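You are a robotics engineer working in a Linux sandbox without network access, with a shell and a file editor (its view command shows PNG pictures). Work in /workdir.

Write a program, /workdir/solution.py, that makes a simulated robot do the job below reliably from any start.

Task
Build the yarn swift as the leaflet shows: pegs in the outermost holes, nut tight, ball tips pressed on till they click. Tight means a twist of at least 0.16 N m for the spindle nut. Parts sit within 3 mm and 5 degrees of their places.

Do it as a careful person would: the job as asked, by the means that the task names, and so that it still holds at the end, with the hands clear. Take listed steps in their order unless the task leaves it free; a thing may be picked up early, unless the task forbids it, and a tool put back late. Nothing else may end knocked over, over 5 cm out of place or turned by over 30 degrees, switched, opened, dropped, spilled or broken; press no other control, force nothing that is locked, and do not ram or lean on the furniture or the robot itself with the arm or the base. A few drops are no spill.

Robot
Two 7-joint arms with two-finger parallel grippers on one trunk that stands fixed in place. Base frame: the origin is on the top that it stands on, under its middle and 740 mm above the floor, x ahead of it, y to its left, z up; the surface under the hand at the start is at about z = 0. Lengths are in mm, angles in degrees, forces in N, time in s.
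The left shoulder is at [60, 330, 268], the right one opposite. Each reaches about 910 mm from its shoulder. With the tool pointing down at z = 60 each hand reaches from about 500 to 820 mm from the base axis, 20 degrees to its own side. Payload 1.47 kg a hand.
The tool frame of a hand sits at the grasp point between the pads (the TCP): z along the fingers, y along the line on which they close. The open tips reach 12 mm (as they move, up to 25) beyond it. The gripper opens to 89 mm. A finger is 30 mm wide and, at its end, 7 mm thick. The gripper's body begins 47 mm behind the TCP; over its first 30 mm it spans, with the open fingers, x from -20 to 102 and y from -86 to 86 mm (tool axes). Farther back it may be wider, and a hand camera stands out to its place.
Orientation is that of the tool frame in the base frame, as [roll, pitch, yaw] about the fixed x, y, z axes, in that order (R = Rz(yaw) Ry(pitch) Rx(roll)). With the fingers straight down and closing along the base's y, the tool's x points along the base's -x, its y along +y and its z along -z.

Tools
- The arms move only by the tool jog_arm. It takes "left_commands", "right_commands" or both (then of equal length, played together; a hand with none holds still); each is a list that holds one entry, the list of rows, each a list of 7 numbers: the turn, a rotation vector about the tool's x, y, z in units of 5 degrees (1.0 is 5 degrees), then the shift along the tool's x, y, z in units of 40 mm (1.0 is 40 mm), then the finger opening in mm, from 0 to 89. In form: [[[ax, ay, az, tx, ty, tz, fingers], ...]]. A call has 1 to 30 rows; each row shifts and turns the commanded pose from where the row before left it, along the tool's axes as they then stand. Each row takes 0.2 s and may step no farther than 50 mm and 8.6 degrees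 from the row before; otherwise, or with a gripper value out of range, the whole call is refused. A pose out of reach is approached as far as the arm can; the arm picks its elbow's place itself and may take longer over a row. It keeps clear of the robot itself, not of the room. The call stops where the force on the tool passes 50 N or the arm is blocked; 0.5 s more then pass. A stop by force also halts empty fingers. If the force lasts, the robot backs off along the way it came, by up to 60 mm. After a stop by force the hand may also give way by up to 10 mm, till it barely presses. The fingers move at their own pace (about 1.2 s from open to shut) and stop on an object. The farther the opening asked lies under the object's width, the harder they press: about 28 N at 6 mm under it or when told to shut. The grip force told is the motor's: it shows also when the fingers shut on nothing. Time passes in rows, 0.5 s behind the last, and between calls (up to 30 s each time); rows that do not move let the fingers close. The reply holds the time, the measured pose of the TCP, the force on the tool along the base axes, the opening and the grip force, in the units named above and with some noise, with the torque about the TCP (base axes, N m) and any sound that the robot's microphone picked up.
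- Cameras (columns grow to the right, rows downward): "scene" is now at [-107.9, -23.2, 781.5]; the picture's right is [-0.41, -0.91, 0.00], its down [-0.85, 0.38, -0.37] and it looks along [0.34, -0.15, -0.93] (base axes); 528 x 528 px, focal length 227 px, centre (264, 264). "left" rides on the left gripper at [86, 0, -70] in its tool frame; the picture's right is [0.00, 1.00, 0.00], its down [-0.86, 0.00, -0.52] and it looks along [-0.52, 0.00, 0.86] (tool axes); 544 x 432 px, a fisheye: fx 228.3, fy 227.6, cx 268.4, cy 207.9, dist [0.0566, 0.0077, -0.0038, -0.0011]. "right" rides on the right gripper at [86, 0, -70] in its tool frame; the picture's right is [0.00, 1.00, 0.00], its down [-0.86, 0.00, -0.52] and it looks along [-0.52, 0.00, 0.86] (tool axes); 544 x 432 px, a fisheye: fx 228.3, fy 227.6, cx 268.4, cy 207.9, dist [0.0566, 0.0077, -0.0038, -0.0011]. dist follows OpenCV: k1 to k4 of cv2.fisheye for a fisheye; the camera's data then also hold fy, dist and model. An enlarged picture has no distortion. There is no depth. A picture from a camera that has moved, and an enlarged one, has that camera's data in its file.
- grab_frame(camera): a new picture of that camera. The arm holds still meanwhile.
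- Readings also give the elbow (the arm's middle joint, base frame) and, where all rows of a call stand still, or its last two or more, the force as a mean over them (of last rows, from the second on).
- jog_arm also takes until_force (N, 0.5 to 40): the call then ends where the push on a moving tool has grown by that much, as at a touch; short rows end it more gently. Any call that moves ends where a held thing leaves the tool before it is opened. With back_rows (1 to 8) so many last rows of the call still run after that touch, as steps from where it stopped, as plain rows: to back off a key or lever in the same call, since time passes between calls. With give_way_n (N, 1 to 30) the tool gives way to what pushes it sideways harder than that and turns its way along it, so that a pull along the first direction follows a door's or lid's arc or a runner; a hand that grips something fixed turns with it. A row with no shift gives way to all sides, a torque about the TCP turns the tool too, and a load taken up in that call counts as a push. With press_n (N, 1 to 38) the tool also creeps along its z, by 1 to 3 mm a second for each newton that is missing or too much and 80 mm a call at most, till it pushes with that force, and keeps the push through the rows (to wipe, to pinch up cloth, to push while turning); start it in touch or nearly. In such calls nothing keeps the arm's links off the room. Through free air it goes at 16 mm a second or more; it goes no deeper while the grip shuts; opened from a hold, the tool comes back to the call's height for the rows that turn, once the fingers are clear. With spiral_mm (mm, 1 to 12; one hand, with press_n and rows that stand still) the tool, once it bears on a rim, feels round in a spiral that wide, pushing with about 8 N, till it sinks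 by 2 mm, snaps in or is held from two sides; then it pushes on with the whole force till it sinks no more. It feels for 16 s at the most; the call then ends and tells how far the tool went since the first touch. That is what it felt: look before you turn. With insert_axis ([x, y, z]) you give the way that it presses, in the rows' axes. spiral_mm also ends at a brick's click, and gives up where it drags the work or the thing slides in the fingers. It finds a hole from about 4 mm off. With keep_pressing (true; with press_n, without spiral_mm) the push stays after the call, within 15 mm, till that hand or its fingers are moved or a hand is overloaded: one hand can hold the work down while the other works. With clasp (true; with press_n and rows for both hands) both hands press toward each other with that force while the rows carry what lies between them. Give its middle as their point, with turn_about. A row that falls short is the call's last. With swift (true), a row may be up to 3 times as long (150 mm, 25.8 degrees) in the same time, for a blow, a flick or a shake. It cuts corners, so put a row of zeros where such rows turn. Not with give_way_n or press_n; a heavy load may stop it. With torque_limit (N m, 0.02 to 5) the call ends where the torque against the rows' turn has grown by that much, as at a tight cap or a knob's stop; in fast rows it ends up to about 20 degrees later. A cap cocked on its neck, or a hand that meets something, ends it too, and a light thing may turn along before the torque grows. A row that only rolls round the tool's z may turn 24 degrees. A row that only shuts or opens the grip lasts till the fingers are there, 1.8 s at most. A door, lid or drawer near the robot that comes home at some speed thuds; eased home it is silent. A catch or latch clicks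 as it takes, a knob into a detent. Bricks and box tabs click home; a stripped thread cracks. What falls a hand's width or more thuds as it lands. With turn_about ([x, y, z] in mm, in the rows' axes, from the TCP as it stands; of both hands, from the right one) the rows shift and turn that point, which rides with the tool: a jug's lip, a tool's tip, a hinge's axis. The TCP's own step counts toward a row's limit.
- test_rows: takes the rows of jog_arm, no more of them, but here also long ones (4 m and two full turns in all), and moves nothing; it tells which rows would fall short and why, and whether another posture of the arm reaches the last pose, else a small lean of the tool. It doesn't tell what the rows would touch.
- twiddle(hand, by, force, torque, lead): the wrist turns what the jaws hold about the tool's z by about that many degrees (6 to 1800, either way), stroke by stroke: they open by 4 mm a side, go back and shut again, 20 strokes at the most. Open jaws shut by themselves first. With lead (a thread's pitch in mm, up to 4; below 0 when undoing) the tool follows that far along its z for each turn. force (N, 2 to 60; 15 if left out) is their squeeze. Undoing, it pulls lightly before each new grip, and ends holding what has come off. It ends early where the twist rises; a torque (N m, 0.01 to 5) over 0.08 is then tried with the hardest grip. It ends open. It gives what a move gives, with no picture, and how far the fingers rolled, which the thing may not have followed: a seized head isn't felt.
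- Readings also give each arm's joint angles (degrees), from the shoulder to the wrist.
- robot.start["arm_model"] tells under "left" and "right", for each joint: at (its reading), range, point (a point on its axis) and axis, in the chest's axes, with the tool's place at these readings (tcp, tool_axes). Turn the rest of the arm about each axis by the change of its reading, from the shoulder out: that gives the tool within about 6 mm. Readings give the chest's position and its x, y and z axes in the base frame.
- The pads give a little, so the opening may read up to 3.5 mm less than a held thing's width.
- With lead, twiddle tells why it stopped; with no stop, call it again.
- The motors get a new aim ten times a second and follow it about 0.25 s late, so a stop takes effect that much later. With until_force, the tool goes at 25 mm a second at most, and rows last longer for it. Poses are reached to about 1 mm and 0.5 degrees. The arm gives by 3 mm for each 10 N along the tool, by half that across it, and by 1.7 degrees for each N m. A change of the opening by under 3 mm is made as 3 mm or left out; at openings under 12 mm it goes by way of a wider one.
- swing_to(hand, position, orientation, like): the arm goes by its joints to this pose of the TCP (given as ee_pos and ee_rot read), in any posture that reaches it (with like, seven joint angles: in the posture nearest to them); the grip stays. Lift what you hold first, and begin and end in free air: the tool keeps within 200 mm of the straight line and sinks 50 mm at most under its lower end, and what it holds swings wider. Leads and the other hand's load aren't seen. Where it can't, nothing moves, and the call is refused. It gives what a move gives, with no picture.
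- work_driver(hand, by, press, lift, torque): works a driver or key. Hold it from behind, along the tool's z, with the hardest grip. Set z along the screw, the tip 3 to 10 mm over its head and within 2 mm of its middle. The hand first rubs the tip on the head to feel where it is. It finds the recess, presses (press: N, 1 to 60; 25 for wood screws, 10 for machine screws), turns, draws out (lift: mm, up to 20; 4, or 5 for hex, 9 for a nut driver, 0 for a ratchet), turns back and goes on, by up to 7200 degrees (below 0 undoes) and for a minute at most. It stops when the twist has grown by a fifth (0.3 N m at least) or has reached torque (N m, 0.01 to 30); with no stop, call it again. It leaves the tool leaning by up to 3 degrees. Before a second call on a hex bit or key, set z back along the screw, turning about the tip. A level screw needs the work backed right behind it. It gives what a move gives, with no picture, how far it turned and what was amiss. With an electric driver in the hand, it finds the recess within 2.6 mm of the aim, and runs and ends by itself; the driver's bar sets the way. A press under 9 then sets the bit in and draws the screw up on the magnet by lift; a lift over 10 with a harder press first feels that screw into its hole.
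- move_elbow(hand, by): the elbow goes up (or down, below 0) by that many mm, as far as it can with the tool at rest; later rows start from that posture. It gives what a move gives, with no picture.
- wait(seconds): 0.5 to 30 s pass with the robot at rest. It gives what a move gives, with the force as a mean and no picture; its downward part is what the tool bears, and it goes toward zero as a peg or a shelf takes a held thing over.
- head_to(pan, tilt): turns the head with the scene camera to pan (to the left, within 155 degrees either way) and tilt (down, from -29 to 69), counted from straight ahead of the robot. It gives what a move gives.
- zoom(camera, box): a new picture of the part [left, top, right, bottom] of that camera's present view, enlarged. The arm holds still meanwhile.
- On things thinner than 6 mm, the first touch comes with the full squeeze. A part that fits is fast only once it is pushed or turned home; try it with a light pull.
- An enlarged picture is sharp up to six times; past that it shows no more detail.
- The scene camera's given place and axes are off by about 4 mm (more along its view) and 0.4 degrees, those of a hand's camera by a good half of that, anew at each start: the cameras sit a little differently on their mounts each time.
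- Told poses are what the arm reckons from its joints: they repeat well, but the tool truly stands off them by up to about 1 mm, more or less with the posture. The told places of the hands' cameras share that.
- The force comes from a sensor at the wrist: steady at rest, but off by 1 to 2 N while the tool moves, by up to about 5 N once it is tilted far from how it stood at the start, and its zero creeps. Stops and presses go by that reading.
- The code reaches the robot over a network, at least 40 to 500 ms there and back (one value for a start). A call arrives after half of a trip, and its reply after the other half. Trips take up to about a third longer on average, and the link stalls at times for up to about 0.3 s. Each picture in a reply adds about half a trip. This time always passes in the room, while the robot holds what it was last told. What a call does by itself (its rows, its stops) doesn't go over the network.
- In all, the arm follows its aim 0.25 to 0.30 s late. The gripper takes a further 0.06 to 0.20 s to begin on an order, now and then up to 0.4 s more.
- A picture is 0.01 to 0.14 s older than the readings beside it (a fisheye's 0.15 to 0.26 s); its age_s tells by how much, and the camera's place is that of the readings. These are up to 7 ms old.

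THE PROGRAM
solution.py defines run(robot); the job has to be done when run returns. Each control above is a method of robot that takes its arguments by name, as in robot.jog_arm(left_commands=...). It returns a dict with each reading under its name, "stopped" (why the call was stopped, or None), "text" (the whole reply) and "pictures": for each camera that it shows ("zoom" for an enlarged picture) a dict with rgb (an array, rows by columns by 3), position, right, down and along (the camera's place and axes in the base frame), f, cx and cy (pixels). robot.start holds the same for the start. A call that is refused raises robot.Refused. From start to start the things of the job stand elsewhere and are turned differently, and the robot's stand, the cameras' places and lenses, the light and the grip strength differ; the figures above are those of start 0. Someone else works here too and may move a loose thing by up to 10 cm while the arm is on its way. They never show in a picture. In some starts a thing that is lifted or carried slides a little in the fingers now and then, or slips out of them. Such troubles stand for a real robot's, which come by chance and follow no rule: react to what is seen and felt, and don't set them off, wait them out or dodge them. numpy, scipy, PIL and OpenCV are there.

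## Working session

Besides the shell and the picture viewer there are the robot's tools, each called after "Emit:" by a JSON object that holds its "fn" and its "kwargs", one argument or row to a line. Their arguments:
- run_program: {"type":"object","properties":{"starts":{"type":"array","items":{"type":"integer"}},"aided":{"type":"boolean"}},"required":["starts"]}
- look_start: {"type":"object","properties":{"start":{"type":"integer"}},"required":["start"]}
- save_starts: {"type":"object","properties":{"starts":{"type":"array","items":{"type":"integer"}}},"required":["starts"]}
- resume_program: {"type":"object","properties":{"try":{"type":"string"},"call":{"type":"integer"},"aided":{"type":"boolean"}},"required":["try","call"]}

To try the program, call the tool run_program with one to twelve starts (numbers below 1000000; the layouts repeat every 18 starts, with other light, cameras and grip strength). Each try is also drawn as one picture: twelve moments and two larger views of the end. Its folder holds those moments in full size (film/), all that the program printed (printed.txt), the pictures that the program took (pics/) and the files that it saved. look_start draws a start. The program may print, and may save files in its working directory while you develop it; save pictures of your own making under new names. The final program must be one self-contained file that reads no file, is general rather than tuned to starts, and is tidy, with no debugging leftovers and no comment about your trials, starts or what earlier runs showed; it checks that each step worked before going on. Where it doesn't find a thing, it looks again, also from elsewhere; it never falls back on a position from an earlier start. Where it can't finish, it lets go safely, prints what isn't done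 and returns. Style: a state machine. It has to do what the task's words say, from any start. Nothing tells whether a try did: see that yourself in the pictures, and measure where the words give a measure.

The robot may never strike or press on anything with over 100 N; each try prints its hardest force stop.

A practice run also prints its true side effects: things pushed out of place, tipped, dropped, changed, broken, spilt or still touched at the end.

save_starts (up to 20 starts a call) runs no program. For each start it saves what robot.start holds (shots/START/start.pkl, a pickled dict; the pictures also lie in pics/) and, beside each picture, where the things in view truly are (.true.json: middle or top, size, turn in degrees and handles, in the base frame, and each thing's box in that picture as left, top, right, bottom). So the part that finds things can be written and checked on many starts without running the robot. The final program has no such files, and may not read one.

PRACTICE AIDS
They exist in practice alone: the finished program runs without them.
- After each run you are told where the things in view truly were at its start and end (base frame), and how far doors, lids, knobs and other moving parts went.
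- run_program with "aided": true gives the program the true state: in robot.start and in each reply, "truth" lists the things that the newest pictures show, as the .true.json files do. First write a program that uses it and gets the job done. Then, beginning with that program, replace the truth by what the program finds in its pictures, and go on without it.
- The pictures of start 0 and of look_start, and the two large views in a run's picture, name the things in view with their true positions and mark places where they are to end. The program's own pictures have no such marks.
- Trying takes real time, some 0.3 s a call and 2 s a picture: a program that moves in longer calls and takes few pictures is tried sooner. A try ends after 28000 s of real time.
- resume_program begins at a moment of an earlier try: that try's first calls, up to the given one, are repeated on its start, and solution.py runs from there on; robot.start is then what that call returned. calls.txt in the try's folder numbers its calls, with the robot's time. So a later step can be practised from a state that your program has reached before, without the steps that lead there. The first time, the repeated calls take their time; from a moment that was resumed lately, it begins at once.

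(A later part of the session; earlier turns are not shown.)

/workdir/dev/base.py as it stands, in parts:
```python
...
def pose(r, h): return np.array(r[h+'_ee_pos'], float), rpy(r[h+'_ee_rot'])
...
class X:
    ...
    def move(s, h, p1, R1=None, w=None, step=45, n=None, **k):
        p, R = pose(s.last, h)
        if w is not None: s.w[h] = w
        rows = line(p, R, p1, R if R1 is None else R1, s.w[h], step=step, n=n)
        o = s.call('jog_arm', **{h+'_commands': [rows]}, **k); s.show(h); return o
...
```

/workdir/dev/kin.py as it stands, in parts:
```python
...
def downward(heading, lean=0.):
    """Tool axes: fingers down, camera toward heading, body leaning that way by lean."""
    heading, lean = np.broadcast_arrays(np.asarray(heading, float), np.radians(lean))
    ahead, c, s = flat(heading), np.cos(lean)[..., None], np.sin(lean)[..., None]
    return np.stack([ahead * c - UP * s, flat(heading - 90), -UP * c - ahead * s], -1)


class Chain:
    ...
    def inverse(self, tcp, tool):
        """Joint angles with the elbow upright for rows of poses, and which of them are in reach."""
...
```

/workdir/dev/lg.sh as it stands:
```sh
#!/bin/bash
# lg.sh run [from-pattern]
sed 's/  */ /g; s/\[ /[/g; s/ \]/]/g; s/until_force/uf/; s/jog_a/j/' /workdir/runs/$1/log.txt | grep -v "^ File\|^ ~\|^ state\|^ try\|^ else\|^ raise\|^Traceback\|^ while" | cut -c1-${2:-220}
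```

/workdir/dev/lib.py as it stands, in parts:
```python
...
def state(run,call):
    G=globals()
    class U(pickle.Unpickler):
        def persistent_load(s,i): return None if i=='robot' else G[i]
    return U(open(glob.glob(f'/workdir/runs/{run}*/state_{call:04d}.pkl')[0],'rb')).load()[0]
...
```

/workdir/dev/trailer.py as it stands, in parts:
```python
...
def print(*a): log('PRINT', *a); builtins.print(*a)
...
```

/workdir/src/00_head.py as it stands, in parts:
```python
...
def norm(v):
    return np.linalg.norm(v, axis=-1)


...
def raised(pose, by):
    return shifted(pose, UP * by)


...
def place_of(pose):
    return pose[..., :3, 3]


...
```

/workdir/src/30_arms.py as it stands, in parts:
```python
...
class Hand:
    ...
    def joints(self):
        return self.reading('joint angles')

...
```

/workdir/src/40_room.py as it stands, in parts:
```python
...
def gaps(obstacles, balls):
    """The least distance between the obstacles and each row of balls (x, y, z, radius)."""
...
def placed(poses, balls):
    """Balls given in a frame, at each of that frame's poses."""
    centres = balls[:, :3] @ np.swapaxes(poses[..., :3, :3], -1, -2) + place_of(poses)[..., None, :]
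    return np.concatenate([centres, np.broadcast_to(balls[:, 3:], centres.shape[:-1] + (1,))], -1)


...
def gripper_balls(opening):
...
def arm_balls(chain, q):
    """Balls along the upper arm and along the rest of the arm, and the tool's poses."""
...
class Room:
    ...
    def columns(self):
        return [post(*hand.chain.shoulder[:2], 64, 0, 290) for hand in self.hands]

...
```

```bash
cd /workdir; dev/lg.sh 030_start2 130 | sed 's/ T \[[^]]*\]//' | grep -v "^SEE" | tail -52; python3 dev/sides.py 030_start2; cat dev/sides.py
```

```text
 473 916s j r 2 [459.1 -136.2 221.3] [-179.9 0. 10.4] F [0.1 0.7 0.5] w 26.0 26.4
 474 916s j r 1 [459.3 -135.4 229.] [-179.9 0. 10.4] F [-0.1 0.7 0.1] w 26.0 25.6
 475 918s j r 2 [459.2 -135.5 220.5] [-179.9 0. 10.4] F [-0.1 0.4 0.3] w 26.0 25.9
 476 920s j r 8 [459.2 -135.7 214.3] [-179.9 0. 10.4] F [0.1 0.6 0.3] w 26.0 25.0
 478 923s j r 10 [466.1 -129. 198.9] [177.4 3.7 10.2] F [0.3 0.8 0.9] w 26.0 25.9
 F 0.6 h 9.7 [-2.1 -1.4]
 480 925s j r 2 [468.7 -127.7 195.9] [177.5 4.3 10.2] F [-0.5 0.8 2.5] w 26.0 26.4
 F 2.2 h 7.6 [0.4 -0.2]
 482 927s j r 2 [469.4 -127.4 194.] [177.1 4.6 10.2] F [-0.3 0.3 3.8] w 26.0 26.3
 F 3.5 h 6.2 [1. -0.]
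 484 928s j r 2 [469.2 -126.7 193.1] [177.1 4.5 10.2] F [-0.4 0.6 4.7] w 26.0 25.8
 F 4.4 h 5.7 [0.6 0.6]
 486 930s j r 2 [468.9 -126.8 192.] [177.1 4.5 10.2] F [0.1 0.4 6.3] w 26.0 26.4
 F 6.0 h 5.2 [0.1 0.3]
 488 932s j r 2 [469.3 -127. 189.9] [177.1 4.4 10.2] F [0.1 0.3 6.8] w 26.0 25.3
 F 6.5 h 3.3 [0.5 0.1]
 490 933s j r 2 [469.6 -126.8 189.] [177.1 4.8 10.2] F [-0.1 0.6 7.7] w 26.0 26.2
 F 7.4 h 2.8 [0.7 0.2]
 492 935s j r 2 [469.5 -126.8 188.1] [177.2 4.7 10.2] F [0.2 0.9 9.4] w 26.0 26.1
 F 9.1 h 2.5 [0.4 -0.]
 494 938s j r 12 [459.1 -136.2 209.5] [180. 0. 10.3] F [-0.3 0.3 0.] w 26.0 25.5
STATE press_home call 495 built 12 ball
 496 941s j r 2 [459. -136. 209.4] [180. 0. 10.4] F [-0.1 0.5 0.1] w 39.6 0.1
 497 942s j r 3 [459.3 -136. 252.2] [180. 0. 10.3] F [0.1 0.2 0.5] w 39.6 0.1
 498 944s j r 2 [459.3 -136.1 252.5] [180. 0. 10.4] F [-0.2 0.7 0.3] w 0.0 20.9
 499 945s j r 1 [457.3 -137.5 246.9] [180. 0. 10.4] F [-0.1 0.2 0.8] w 0.0 21.1
 500 946s j r 2 [457.3 -137.4 237.5] [180. 0.1 10.4] F [0.5 0.7 0.7] w 0.0 21.4
 501 947s j r 1 [457.5 -136.7 246.5] [180. 0. 10.4] F [-0.1 0.4 0.4] w 0.0 21.5
 502 948s j r 2 [457.6 -136.6 237.8] [180. 0. 10.3] F [0.1 0.3 0.4] w 0.0 21.3
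 503 949s j r 1 [456.7 -137.6 246.6] [180. 0. 10.3] F [0.2 0.3 0.1] w 0.0 20.9
 504 951s j r 2 [456.7 -137.7 237.8] [180. 0.1 10.4] F [0.1 0.3 0.2] w 0.0 21.6
 505 953s j r 6 [457.2 -137.2 232.3] [180. 0. 10.4] F [0.1 0.4 0.5] w 0.0 20.9
 507 956s j r 10 [465.3 -129.2 218.] [177.6 3.7 10.3] F [0.2 0.8 0.4] w 0.0 20.9
 F -0.1 h 8.2 [-2.1 -1.4]
 509 957s j r 2 [467.5 -127.6 213.5] [177.6 4.4 10.2] F [0. 0.9 2.1] w 0.0 20.1
 F 1.6 h 4.5 [-0. 0.1]
 511 959s j r 2 [468.3 -127.3 212.2] [177.6 4.3 10.2] F [0.1 1.1 4.1] w 0.0 20.1
 F 3.6 h 4.0 [0.4 0.1]
 512 960s j r 2 [468.7 -127. 210.8] [177.3 4.3 10.2] F [0.2 1.2 5.9] w 0.0 20.0
 F 5.4 h 3.3 [0.5 0.1]
 514 962s j r 2 [469.5 -126.4 209.8] [177.3 4.2 10.2] F [0.1 1.3 7.3] w 0.0 20.0
 F 6.8 h 3.0 [1. 0.5]
 515 963s j r 2 [469.6 -126.5 208.6] [177.4 4.4 10.3] F [1.2 1.1 9.7] w 0.0 20.3
 F 9.2 h 2.7 [0.7 -0.]
 516 964s j r 2 [470.2 -125.6 207.1] [177.1 4.8 10.3] F [1. 1.2 11.2] w 0.0 20.2
 F 10.7 h 1.8 [1. 0.7]
 518 966s j r 2 [470.3 -125.7 206.] [177.1 4.7 10.3] F [0.8 1.8 13.2] w 0.0 20.4
 F 12.7 h 1.5 [0.8 0.2]
 519 967s j r 2 [470.1 -125.6 202.] [176.9 5. 10.3] F [1.5 2. 13.] w 0.0 19.8 heard: snap
 F 12.5 h -2.6 [1. 0.7]
 520 970s j r 12 [456.7 -137.1 224.5] [-180. 0.1 10.4] F [0. 0.5 0.5] w 0.0 21.2
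 521 972s j r 3 [456.9 -137.4 253.9] [-180. 0.1 10.4] F [0.1 0.4 0.1] w 0.0 21.2
import cv2,glob,sys,numpy as np
f=sorted(glob.glob(f'/workdir/runs/{sys.argv[1]}*/side*'))
ims=[cv2.resize(cv2.imread(x)[100:,60:-40],(400,400)) for x in f]; ims+=[0*ims[0]]*(-len(ims)%5)
cv2.imwrite('/workdir/tmp/a.png',np.vstack([np.hstack(ims[i:i+5]) for i in range(0,len(ims),5)]))
```

View /workdir/tmp/a.png

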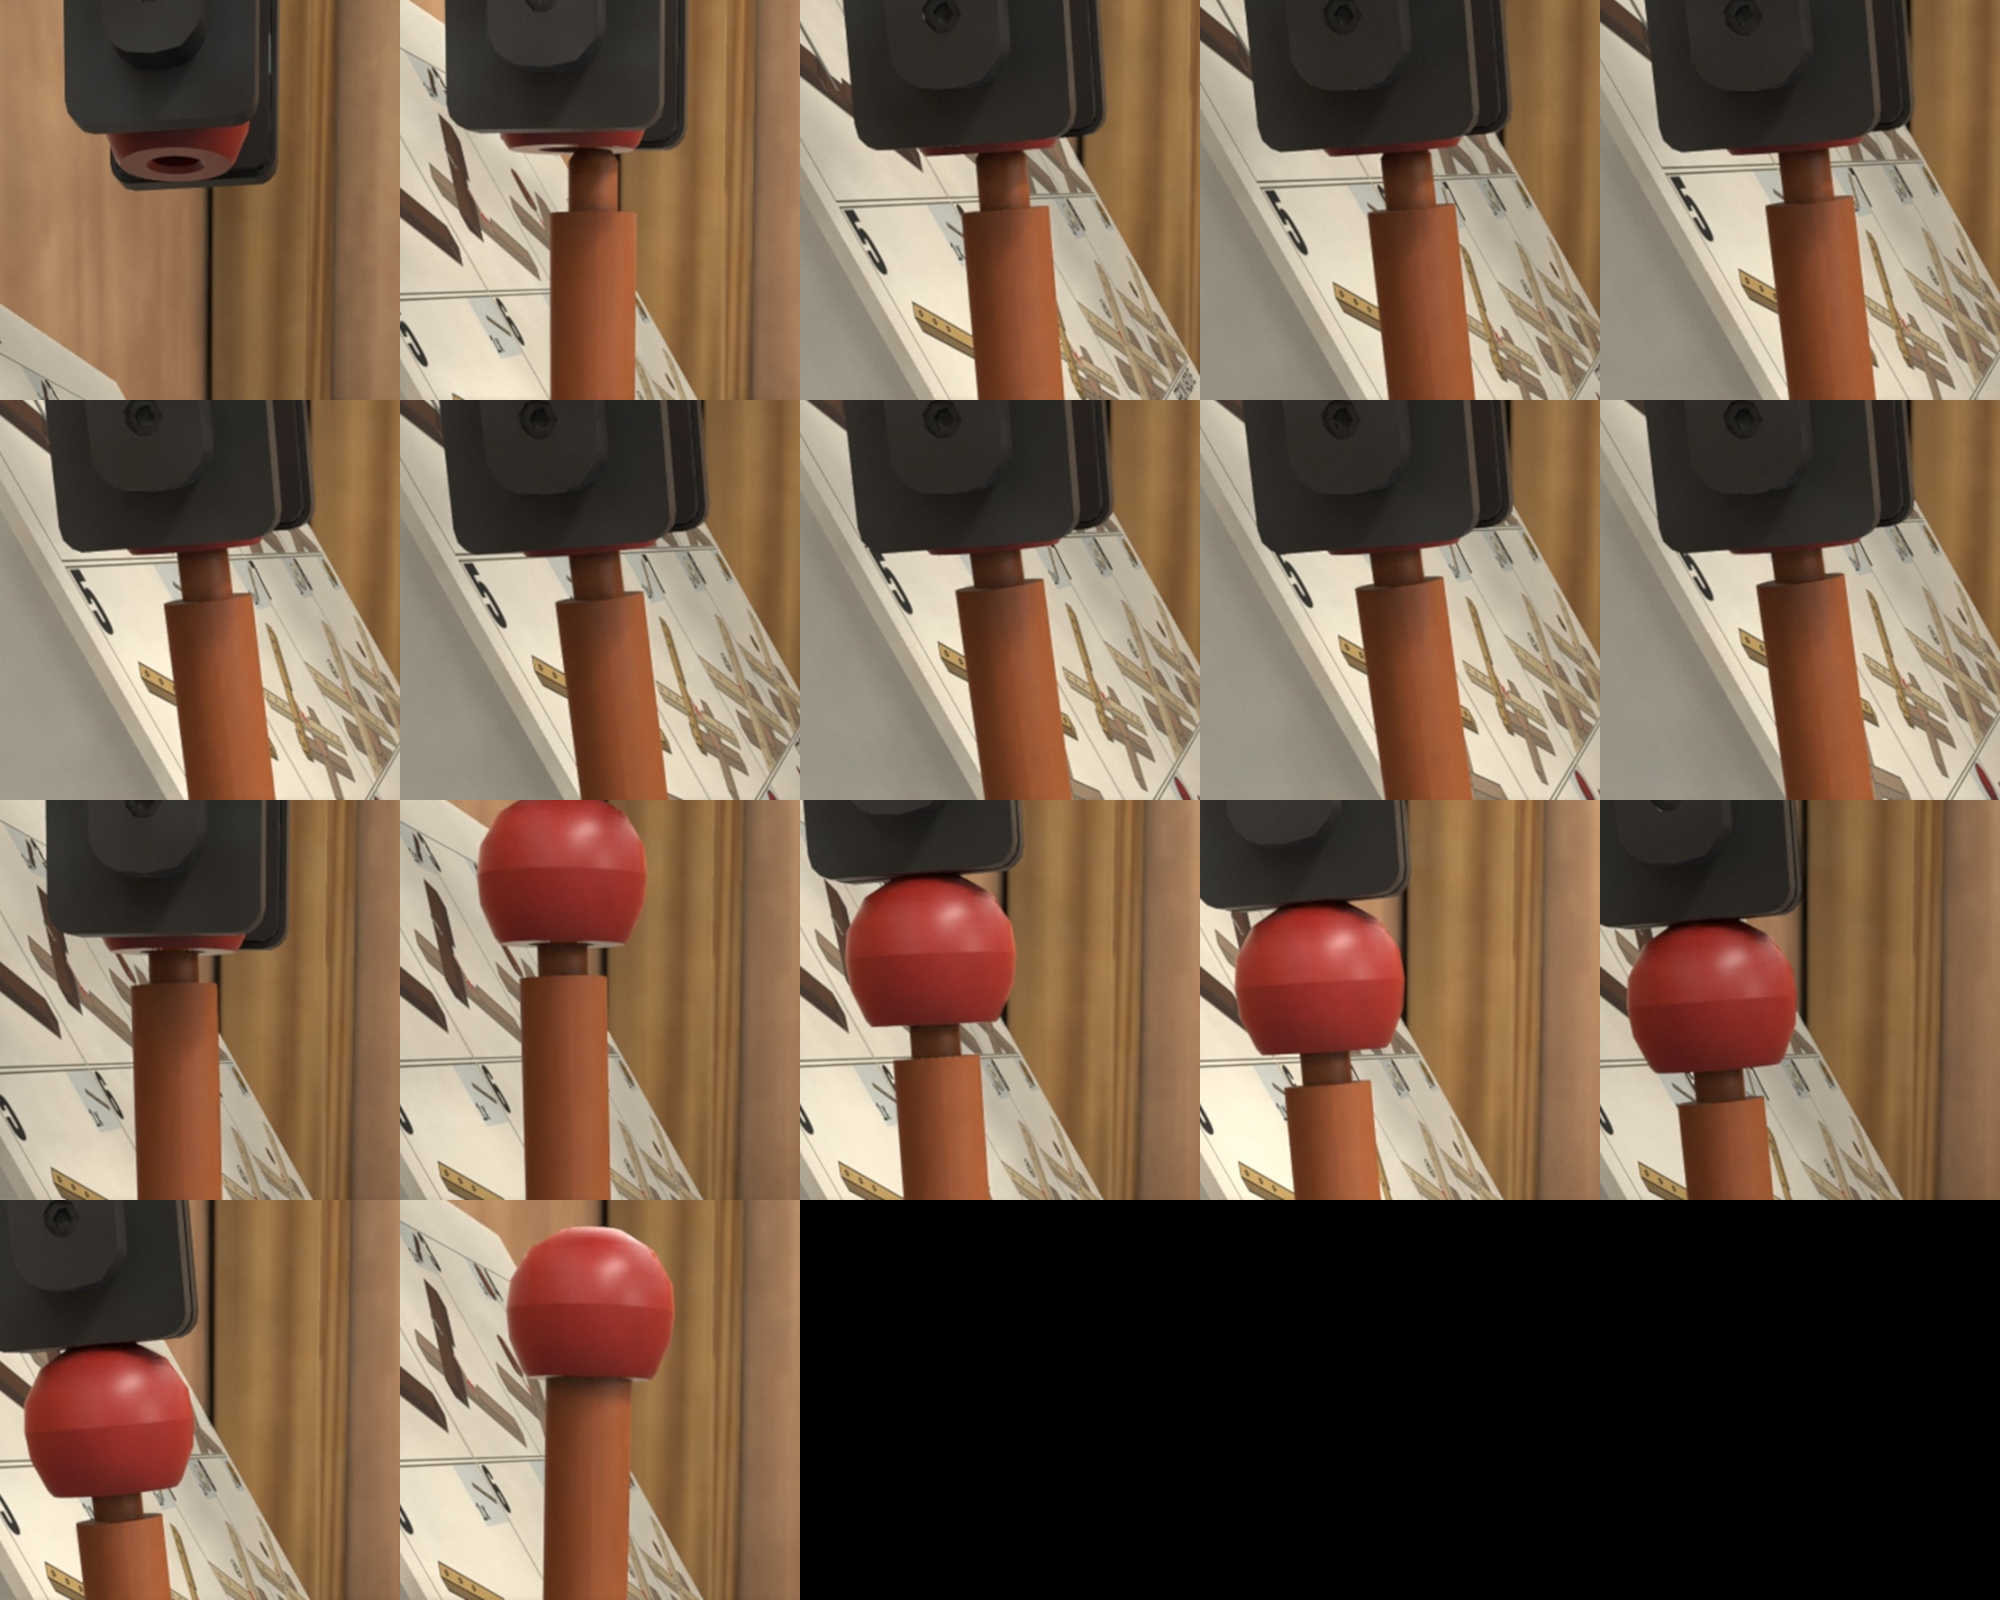

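```bash
cd /workdir && cat > tmp/c.py <<'E'
exec(open('dev/lib.py').read())
def gap(job,pose):
    h,o=job.hands; q,ok=h.chain.inverse(pose); up,rest,tool=arm_balls(h.chain,q); mine=np.vstack([rest[0],placed(tool[0],gripper_balls(40))])
    u2,r2,t2=arm_balls(o.chain,o.joints[None]); other=np.vstack([u2[0],r2[0]])
    d=norm(mine[:,None,:3]-other[:,:3])-mine[:,None,3]-other[:,3]; i,j=np.unravel_index(d.argmin(),d.shape)
    col=[gaps(job.room.columns()[1:],b[None]) for b in mine]
    return '%.0f'%d.min(),i,j,mine[i],'col %.0f'%min(col),np.argmin(col), mine[np.argmin(col)],q[0].round()
j=state('029_start1',107); print(j.hands[1].joints, j.hands[0].joints)
for z in (28,52,75,85,98): print(z,*gap(j,downward((125.7,-160.8,z),105,-7)), '|', j.hands[0].pose[:3,0])
print('refused start1', place_of(state('029_start1',87).move.pick))
for c in (108,116,133):
    try:
        j=state('029_start3',c); print(c,j.part.name,place_of(j.move.pick),*gap(j,raised(j.move.pick,70)),j.hands[1].joints)
    except Exception as e: print(c,e)
for c in (87,97,98,99):
    try:
        j=state('029_start1',c); print(c,j.part.name,place_of(j.move.pick),*gap(j,raised(j.move.pick,70)),j.hands[1].joints)
    except Exception as e: print(c,e)
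E
python3 tmp/c.py; dev/lg.sh 029_start1 150 | sed -n 129,147p; ls runs/030_start2/pics | tail -3
```

```text
[-57.8 -24.4  -1.1  81.8  -0.7 122.5   0.9] [-57.5 -24.3  -1.5  81.6  -0.5 122.6   0.8]
28 34 8 0 [ 133.56 -189.86  272.96   56.  ] col 38 8 [ 133.56 -189.86  272.96   56.  ] [  82.   27.   -0.  116.    1.   45. -174.] | [0.5  0.87 0.  ]
52 32 8 1 [ 133.56 -189.86  296.96   56.  ] col 38 8 [ 133.56 -189.86  296.96   56.  ] [  82.   24.   -0.  115.    1.   48. -174.] | [0.5  0.87 0.  ]
75 28 8 1 [ 133.56 -189.86  319.96   56.  ] col 43 8 [ 133.56 -189.86  319.96   56.  ] [  82.   21.   -0.  115.    1.   51. -174.] | [0.5  0.87 0.  ]
85 27 8 1 [ 133.55 -189.86  329.96   56.  ] col 46 8 [ 133.55 -189.86  329.96   56.  ] [  82.   20.   -0.  114.    1.   52. -174.] | [0.5  0.87 0.  ]
98 28 8 1 [ 133.55 -189.86  342.96   56.  ] col 51 7 [ 132.07 -184.32  296.31   48.  ] [  82.   19.   -0.  114.    1.   54. -174.] | [0.5  0.87 0.  ]
refused start1 [ 124.9  -157.95   27.34]
108 washer [ 116.02 -177.55   25.7 ] 49 7 0 [ 116.05 -177.58  295.5    48.  ] col 33 17 [  90.96 -221.02  129.69   16.  ] [ 84.  18.  -0. 118.  -0.  45.  54.] [  0.2 -24.2  -0.2  81.5   0.1 122.8   0.1]
116 washer [ 178.01 -194.21   25.7 ] 66 7 0 [ 178.04 -194.24  295.5    48.  ] col 51 17 [ 152.95 -237.68  129.69   16.  ] [ 77.  22.  -0. 111.   0.  47.  47.] [ -0.1 -24.4  -0.1  81.8   0.2 122.5  -0.1]
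133 washer [ 123.84 -176.15   25.7 ] 53 7 0 [ 123.87 -176.17  295.5    48.  ] col 27 35 [ 146.15 -259.22  167.69   20.  ] [ 83.  17.  -0. 118.  -0.  45.   8.] [ -0.1 -24.2  -0.2  81.4   0.2 122.7  -0.1]
87 washer [ 124.9  -157.95   27.34] 51 7 0 [ 131.16 -181.44  295.66   48.  ] col 36 35 [ 149.22 -248.89  158.33   20.  ] [ 82.  19.  -0. 114.   1.  54.   6.] [  0.3 -24.2  -0.2  81.5  -0.1 122.7   0.1]
97 list index out of range
98 list index out of range
99 washer [ 125.46 -160.84   27.34] 49 7 0 [ 131.73 -184.33  295.66   48.  ] col 35 35 [ 149.78 -251.78  158.33   20.  ] [ 82.  19.  -0. 114.   1.  54.   6.] [  0.4 -24.2  -0.2  81.5  -0.1 122.7   0.1]
 89 swing_to REFUSED it found no way there; nothing moved
TROUBLE swing_to was refused: it found no way there; nothing moved
PRINT swing_to was refused: it found no way there; nothing moved
STATE recover call 89 built 3 washer
 90 197s j l 3 [329.8 103.4 199.8] [-179.9 9.3 -28.3] F [0.5 0.6 -0.3] T [-10 7 3] w 50.0 0.0
STATE search call 90 built 3 
 91 200s swing l [408. 390.1 392.] [179.4 4.5 15.4] F [0.5 0.2 0.] T [-4 5 -1] w 50.0 0.1
 92 203s swing l [186.1 546.6 559.4] [180. 0. 60.1] F [0.4 -0.1 0.1] T [2 4 0] w 50.0 0.0
 93 205s swing r [309.6 -154.8 429.6] [179.9 0. 0.1] F [0.3 0. 0.9] T [0 6 1] w 88.7 0.0
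STATE choose call 94 built 3 
 95 208s swing r [310.1 -329.8 560.3] [-179.9 -0.1 0.] F [0.4 0.1 0.6] T [-1 6 0] w 88.7 0.0
STATE approach call 95 built 3 washer
 96 211s swing l [497.1 240.7 358.4] [179.8 3.6 -7.7] F [0.5 0.1 -0.1] T [-3 5 0] w 50.0 0.1
 97 214s swing l [126.5 -155.7 97.4] [-179.8 7. -74.9] F [0.3 0.2 -0.5] T [-4 4 2] w 50.0 0.1
 98 217s j l 2 [126.2 -155.7 97.3] [-179.8 7.1 -75.] F [0.5 0.1 -0.2] T [-3 6 2] w 45.9 0.1
 fit 24 fitted sup 0.94 n 198 at [124.7 -158.1 0.] d [-0.3 -5.1 0.] [0. 0. 0.]
STATE pick call 99 built 3 washer
 100 219s j l 1 [126.1 -160.9 72.3] [-179.8 7.1 -74.9] F [0.6 -0.1 -0.6] T [0 7 2] w 45.9 0.0
 101 221s j l 6 {'uf': 8} [125.7 -160.7 37.6] [-179.8 7.1 -75.] F [0.6 0.1 -0.3] T [-1 6 3] w 45.9 0.0
570_zoom.png
575_zoom.json
575_zoom.png
```

```bash
cd /workdir && for s in 0 2; do dev/lg.sh 029_start$s 260 | awk '/STATE (thread_on|screw_on)/{p=1} /STATE (release)/{p=0} p' | grep -v "j r [12] \[" | sed 's/ T \[[^]]*\]//; s/ \[-*1[78][0-9.]* [^]]*\]//' | cut -c1-150 | head -42; done; for s in 0 2; do dev/lg.sh 029_start$s 260 | grep -A3 -m1 twidd | cut -c 60-330; done; dev/lg.sh 029_start0 | grep "fit .*\(check\|measure_load\)" | cut -c1-100 | head -36
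```

```text
STATE thread_on call 56 built 1 foot
 59 106s j r 10 {'uf': 8} [345.7 -246.8 123.3] F [-0.4 0. -1.9] w 40.0 27.0
 60 113s j r 30 {'uf': 6} [346.4 -246.6 48.8] F [-0.2 -0.4 -1.9] w 40.0 27.2
 61 115s j r 7 {'uf': 6} [346.7 -246.1 32.] F [0.1 -0.1 -1.6] w 40.0 26.9
 62 117s j r 9 {'uf': 4} [346.7 -246.3 26.2] F [-0.4 -0.1 -1.5] w 40.0 27.7 stopped in row 7 (righ
STATE thread_on call 79 built 2 spacer
 82 145s j r 10 {'uf': 8} [283.6 -221.6 160.] F [-0.3 -0.3 -0.8] w 37.2 27.9
 83 152s j r 30 {'uf': 6} [283.2 -221.4 84.7] F [-0.4 -0.3 -0.5] w 37.2 27.9
 84 153s j r 3 {'uf': 6} [283.3 -221.7 77.5] F [-0.3 -0.1 -0.4] w 37.2 27.8
 85 156s j r 8 {'uf': 4} [283.5 -221.5 73.] F [-0.2 -0.1 -0.1] w 37.2 27.4 stopped in row 7 (righ
STATE thread_on call 104 built 3 washer
 109 189s j r 11 {'uf': 8} [283.1 -222. 133.7] F [-0.5 -0.1 -0.6] w 31.6 27.5
 110 193s j r 17 {'uf': 6} [282.6 -222.6 93.1] F [-0.3 0. -0.1] w 31.6 28.3
 111 195s j r 8 {'uf': 4} [283.5 -221.9 87.9] F [-0.4 -0.1 0.] w 31.6 28.0 stopped in row 8 (righ
STATE thread_on call 132 built 4 lower arm
 135 229s j r 11 {'uf': 8} [299.4 -181.7 135.6] F [0.1 -0.2 -1.8] w 33.9 27.5
 136 233s j r 14 {'uf': 6} [299.9 -181.4 102.5] F [-0.1 0.3 -1.7] w 33.9 28.1
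 137 235s j r 9 {'uf': 4} [299.8 -181.7 96.5] F [0. 0. -1.8] w 33.9 28.1 stopped in row 9 (righ
STATE thread_on call 155 built 5 upper arm
 158 264s j r 10 {'uf': 8} [323.4 -237. 126.7] F [-0.7 0.1 -1.7] w 33.9 27.9
 159 267s j r 11 {'uf': 6} [323.6 -236.9 101.7] F [-0.4 0. -1.8] w 33.9 27.5
 160 269s j r 8 {'uf': 4} [323.1 -236.8 96.5] F [-0.4 0.4 -1.8] w 33.9 27.9 stopped in row 7 (righ
STATE thread_on call 179 built 6 washer
 182 300s j r 10 {'uf': 8} [283.4 -221.6 134.3] F [-0.5 -0.1 0.1] w 31.6 28.2
 183 302s j r 7 {'uf': 6} [283.2 -222.1 118.5] F [-0.3 0.1 -0.2] w 31.6 27.9
 184 305s j r 8 {'uf': 4} [283.8 -221.6 113.1] F [-0.7 -0.3 0.6] w 31.6 27.8 stopped in row 8 (righ
STATE screw_on call 203 built 7 nut
 206 336s j r 11 {'uf': 8} [283.5 -221.7 137.1] F [-0.3 0. -0.3] w 29.7 27.8
 207 339s j r 18 {'uf': 3} [283.5 -221.1 132.6] F [-0.6 -0.3 -0.8] w 29.7 28.0 stopped in row 9 (righ
 208 408s twidd r {'by': 1800, 'force': 15, 'torque': 0.07, 'lead': 1.25} [283.4 -220.7 130.3] F [-0.2 0.1 0.2] w 44.8 0.1 fingers rolled: 1140.0 stro
 209 475s twidd r {'by': 1800, 'force': 15, 'torque': 0.07, 'lead': 1.25} [283.8 -221. 127.6] F [-0.2 0. 0.2] w 44.8 0.0 fingers rolled: 890.0 strokes
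 210 501s twidd r {'by': 1800, 'force': 15, 'torque': 0.07, 'lead': 1.25} [283.5 -220.3 126.9] F [-0.1 0.5 0.2] w 45.1 0.1 fingers rolled: 108.0 strok
STATE tighten call 210 built 7 nut
STATE thread_on call 96 built 1 foot
 103 188s j r 10 {'uf': 8} [361.4 -312.8 125.3] F [-0.5 0.8 -1.6] w 40.0 25.8
 104 190s j r 30 {'uf': 6} [361.5 -312.7 111.7] F [0. 0.3 -1.3] w 40.0 25.2 stopped in row 8 (righ
 105 192s j r 30 {'uf': 4} [361.6 -312.6 111.4] F [-0.1 0.8 -1.4] w 40.0 25.6 stopped in row 4 (righ
 106 199s j r 30 {'uf': 6} [361.5 -312.7 35.7] F [0.2 0.5 -1.5] w 40.0 25.6
 107 200s j r 2 {'uf': 6} [361.4 -312.6 30.9] F [0.3 0.2 -1.8] w 40.0 25.8
 108 202s j r 7 {'uf': 4} [362.3 -312.9 25.8] F [-0.7 0.8 -0.1] w 40.0 26.0 stopped in row 7 (righ
STATE thread_on call 125 built 2 spacer
 132 238s j r 10 {'uf': 8} [308.8 -270.8 162.2] F [0.1 0.4 -0.2] w 37.6 26.2
 133 244s j r 30 {'uf': 6} [308. -271. 87.6] F [0.4 0.8 -0.1] w 37.6 25.9
 134 246s j r 3 {'uf': 6} [307.9 -271.1 79.9] F [0.4 0.4 0.] w 37.6 25.6
 135 248s j r 8 {'uf': 4} [308.5 -271.2 72.8] F [-0.5 0.3 0.6] w 37.6 25.7 stopped in row 8 (righ
STATE thread_on call 166 built 3 washer
 169 302s j r 10 {'uf': 8} [306.4 -270.6 136.4] F [0.2 0.6 0.2] w 31.2 25.9
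 170 306s j r 18 {'uf': 6} [306.6 -270.1 92.6] F [0.2 -0.1 0.4] w 31.2 25.4
 171 308s j r 8 {'uf': 4} [306.7 -270.2 87.8] F [0.2 0.1 0.3] w 31.2 26.0 stopped in row 8 (righ
STATE thread_on call 192 built 4 lower arm
 199 346s j r 10 {'uf': 8} [334.2 -236.7 137.] F [-0.3 0.5 -1.6] w 34.0 25.8
 200 350s j r 14 {'uf': 6} [334.5 -236.7 103.] F [0.4 0.6 -1.8] w 34.0 25.3
 201 352s j r 8 {'uf': 4} [334.5 -236.5 97.2] F [0.3 0.7 -0.4] w 34.0 25.2 stopped in row 8 (righ
STATE thread_on call 219 built 5 upper arm
 222 383s j r 11 {'uf': 8} [343.6 -298.3 127.5] F [-0.1 0.4 -1.5] w 34.0 25.8
 223 386s j r 11 {'uf': 6} [343.7 -298.3 102.1] F [0.1 0.2 -1.3] w 34.0 26.0
 224 388s j r 8 {'uf': 4} [344.1 -298.5 96.3] F [-0.4 0.3 0.] w 34.0 25.6 stopped in row 8 (righ
STATE thread_on call 243 built 6 washer
 248 424s j r 10 {'uf': 8} [308.1 -270.3 134.3] F [-0.1 0.5 0.1] w 31.6 25.8
 249 426s j r 7 {'uf': 6} [308.3 -270.4 121.6] F [-0.2 0.3 0.3] w 31.6 25.8 stopped in row 7 (righ
 250 429s j r 10 {'uf': 4} [307.7 -270.4 113.1] F [0.3 0.1 0.2] w 31.6 25.2 stopped in row 9 (righ
STATE screw_on call 269 built 7 nut
 272 462s j r 11 {'uf': 8} [307.1 -270.8 137.5] F [-0.4 0.5 -0.4] w 29.6 25.4
 273 464s j r 18 {'uf': 3} [306.9 -270.8 132.6] F [-1.2 -0.8 -2.2] w 29.6 26.1 stopped in row 8 (righ
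 274 530s twidd r {'by': 1800, 'force': 15, 'torque': 0.07, 'lead': 1.25} [308.5 -269.4 128.5] F [0. 1. 0.1] w 44.4 0.0 fingers rolled: 1110.0 strokes
 275 595s twidd r {'by': 1800, 'force': 15, 'torque': 0.07, 'lead': 1.25} [309.2 -268.8 125.2] F [-0.1 0.5 0.2] w 44.0 0.1 fingers rolled: 900.0 strok
 276 621s twidd r {'by': 1800, 'force': 15, 'torque': 0.07, 'lead': 1.25} [308.9 -268.5 124.8] F [0. 0.7 0.7] w 44.0 0.1 fingers rolled: 125.0 strokes
STATE tighten call 276 built 7 nut
 'lead': 1.25} [283.4 -220.7 130.3] [-179.8 0.4 173.6] F [-0.2 0.1 0.2] T [-1 -4 0] w 44.8 0.1 fingers rolled: 1140.0 strokes: 7
 'lead': 1.25} [283.8 -221. 127.6] [179.7 0.3 -176.7] F [-0.2 0. 0.2] T [0 -5 1] w 44.8 0.0 fingers rolled: 890.0 strokes: 6
 'lead': 1.25} [283.5 -220.3 126.9] [-179.7 0.5 -52.4] F [-0.1 0.5 0.2] T [-8 -2 1] w 45.1 0.1 fingers rolled: 108.0 strokes: 3 stopped: the twist at the wrist rose to the torque asked for

 'lead': 1.25} [308.5 -269.4 128.5] [179.7 0.6 172.8] F [0. 1. 0.1] T [-11 -1 1] w 44.4 0.0 fingers rolled: 1110.0 strokes: 7
 'lead': 1.25} [309.2 -268.8 125.2] [-179.1 0.6 172.3] F [-0.1 0.5 0.2] T [-6 -4 2] w 44.0 0.1 fingers rolled: 900.0 strokes: 6
 'lead': 1.25} [308.9 -268.5 124.8] [-179.7 -1.2 -73.8] F [0. 0.7 0.7] T [-6 -2 1] w 44.0 0.1 fingers rolled: 125.0 strokes: 3 stopped: the twist at the wrist rose to the torque asked for

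 fit 13 measure_load sup 0.61 n 96 at [283.8 -222.8 144.7] d [0.2 -0.3 0.] [0. 0. 0.]
 fit 14 measure_load sup 0.89 n 89 at [283.8 -222.6 145.4] d [0.2 -0.1 0.7] [-0. 0.1 -0.1]
 fit 15 measure_load sup 1.00 n 25 at [284.1 -222.6 145.4] d [0.2 0. 0.] [0. 0. 0.]
 fit 16 check sup 0.88 n 42 at [282.9 -222.2 0.] d [-0.2 -0.4 0.] [0. 0. 0.]
 fit 17 check sup 0.87 n 179 at [283.3 -222. 0.] d [-0. 0.5 0.] [0. 0. 0.1]
 fit 19 measure_load sup 0.93 n 138 at [282.9 -223. 176.7] d [-0.8 -0. 0.] [0. 0. 0.]
 fit 20 measure_load sup 0.92 n 138 at [282.9 -223.1 176.4] d [-0.9 0. -0.3] [0.1 -0.3 0.]
 fit 22 check sup 1.00 n 42 at [283.2 -222.1 0.] d [-0.6 -0. 0.] [0. 0. 0.]
 fit 23 check sup 0.73 n 170 at [283.3 -222. 22.] d [0.6 -0.2 0.] [0. 0. 0.]
 fit 25 measure_load sup 0.76 n 138 at [283.5 -221.8 156.5] d [0.2 -0.2 0.] [0. 0. 0.]
 fit 26 measure_load sup 0.77 n 141 at [281.9 -222.6 154.7] d [-1.5 -0.2 -1.8] [-0.1 1. -0.]
 fit 28 check sup 0.90 n 42 at [283.1 -222. 0.] d [0.2 -0.5 0.] [0. 0. 0.]
 fit 29 check sup 0.75 n 214 at [283.5 -221.9 62.] d [-0.1 0.1 0.] [0. 0. 0.]
 fit 34 measure_load sup 0.69 n 175 at [283.8 -222. 145.] d [0.6 0. 0.] [0. 0. 0.]
 fit 35 measure_load sup 0.73 n 173 at [283.9 -221.5 145.4] d [1.2 0.1 0.4] [-0.1 0.2 -0.1]
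 fit 36 measure_load sup 1.00 n 25 at [283.7 -221.8 145.] d [0.1 0.2 0.] [0. 0. 0.]
 fit 37 check sup 0.89 n 42 at [283.4 -222. 0.] d [0.1 -0.1 0.] [0. 0. 0.]
 fit 38 check sup 0.59 n 286 at [284.1 -222. 70.] d [0.2 -0.5 0.] [0. 0. -0.2]
 fit 41 measure_load sup 0.94 n 114 at [284.7 -222.7 145.] d [0.8 -0.5 -0.] [0. 0. 0.]
 fit 42 measure_load sup 0.89 n 107 at [284.9 -222.8 145.1] d [0.9 -0.5 0.1] [0. 0.1 0.]
 fit 43 measure_load sup 1.00 n 25 at [284.8 -222.8 145.] d [0.1 -0. -0.] [0. 0. 0.]
 fit 44 check sup 1.00 n 42 at [283.3 -221.9 0.] d [-0. -0.3 0.] [0. 0. 0.]
 fit 45 check sup 0.95 n 186 at [283.7 -221.1 70.] d [-0.3 0.9 0.] [0. 0. -0.1]
 fit 47 measure_load sup 0.79 n 135 at [283.7 -221.4 157.1] d [-0.1 0. 0.] [0. 0. 0.]
 fit 48 measure_load sup 0.82 n 138 at [282.3 -222.6 155.2] d [-2. -0.1 -1.9] [-0. 0.8 0.]
 fit 50 check sup 0.90 n 42 at [283.5 -221.9 0.] d [-0.1 0.2 0.] [0. 0. 0.]
 fit 51 check sup 0.78 n 197 at [284.1 -221.7 88.] d [0.7 -0.3 0.] [0. 0. 0.]
 fit 53 measure_load sup 0.89 n 87 at [282.8 -222.5 157.2] d [-0.7 -0.3 0.] [0. 0. 0.]
 fit 54 measure_load sup 0.94 n 87 at [283.2 -221.9 157.9] d [0.1 -0.3 0.7] [0.1 -0.3 0.]
 fit 56 check sup 0.72 n 42 at [284. -222.3 0.] d [0.1 0.8 0.] [0. 0. 0.]
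 fit 57 check sup 1.00 n 90 at [284. -222.1 98.] d [0.6 0.5 0.] [0. 0. 0.]
 fit 60 measure_load sup 0.97 n 115 at [368.6 -40.9 148.3] d [-0.7 -0.4 0.] [0. 0. 0.]
 fit 61 measure_load sup 0.85 n 126 at [368.5 -41.8 146.1] d [-1.6 -0.3 -2.2] [0.1 9.6 0.]
 fit 63 check sup 0.74 n 95 at [368.5 -41.5 88.] d [-1.5 -0.2 0.] [0. 0. 0.]
 fit 64 check sup 0.63 n 69 at [369.5 -36.8 88.] d [3.3 -0.4 0.] [0. 0. 0.]
 fit 66 measure_load sup 0.91 n 118 at [199. -402.8 147.7] d [0. 0.1 -0.] [0. 0. 0.]
```

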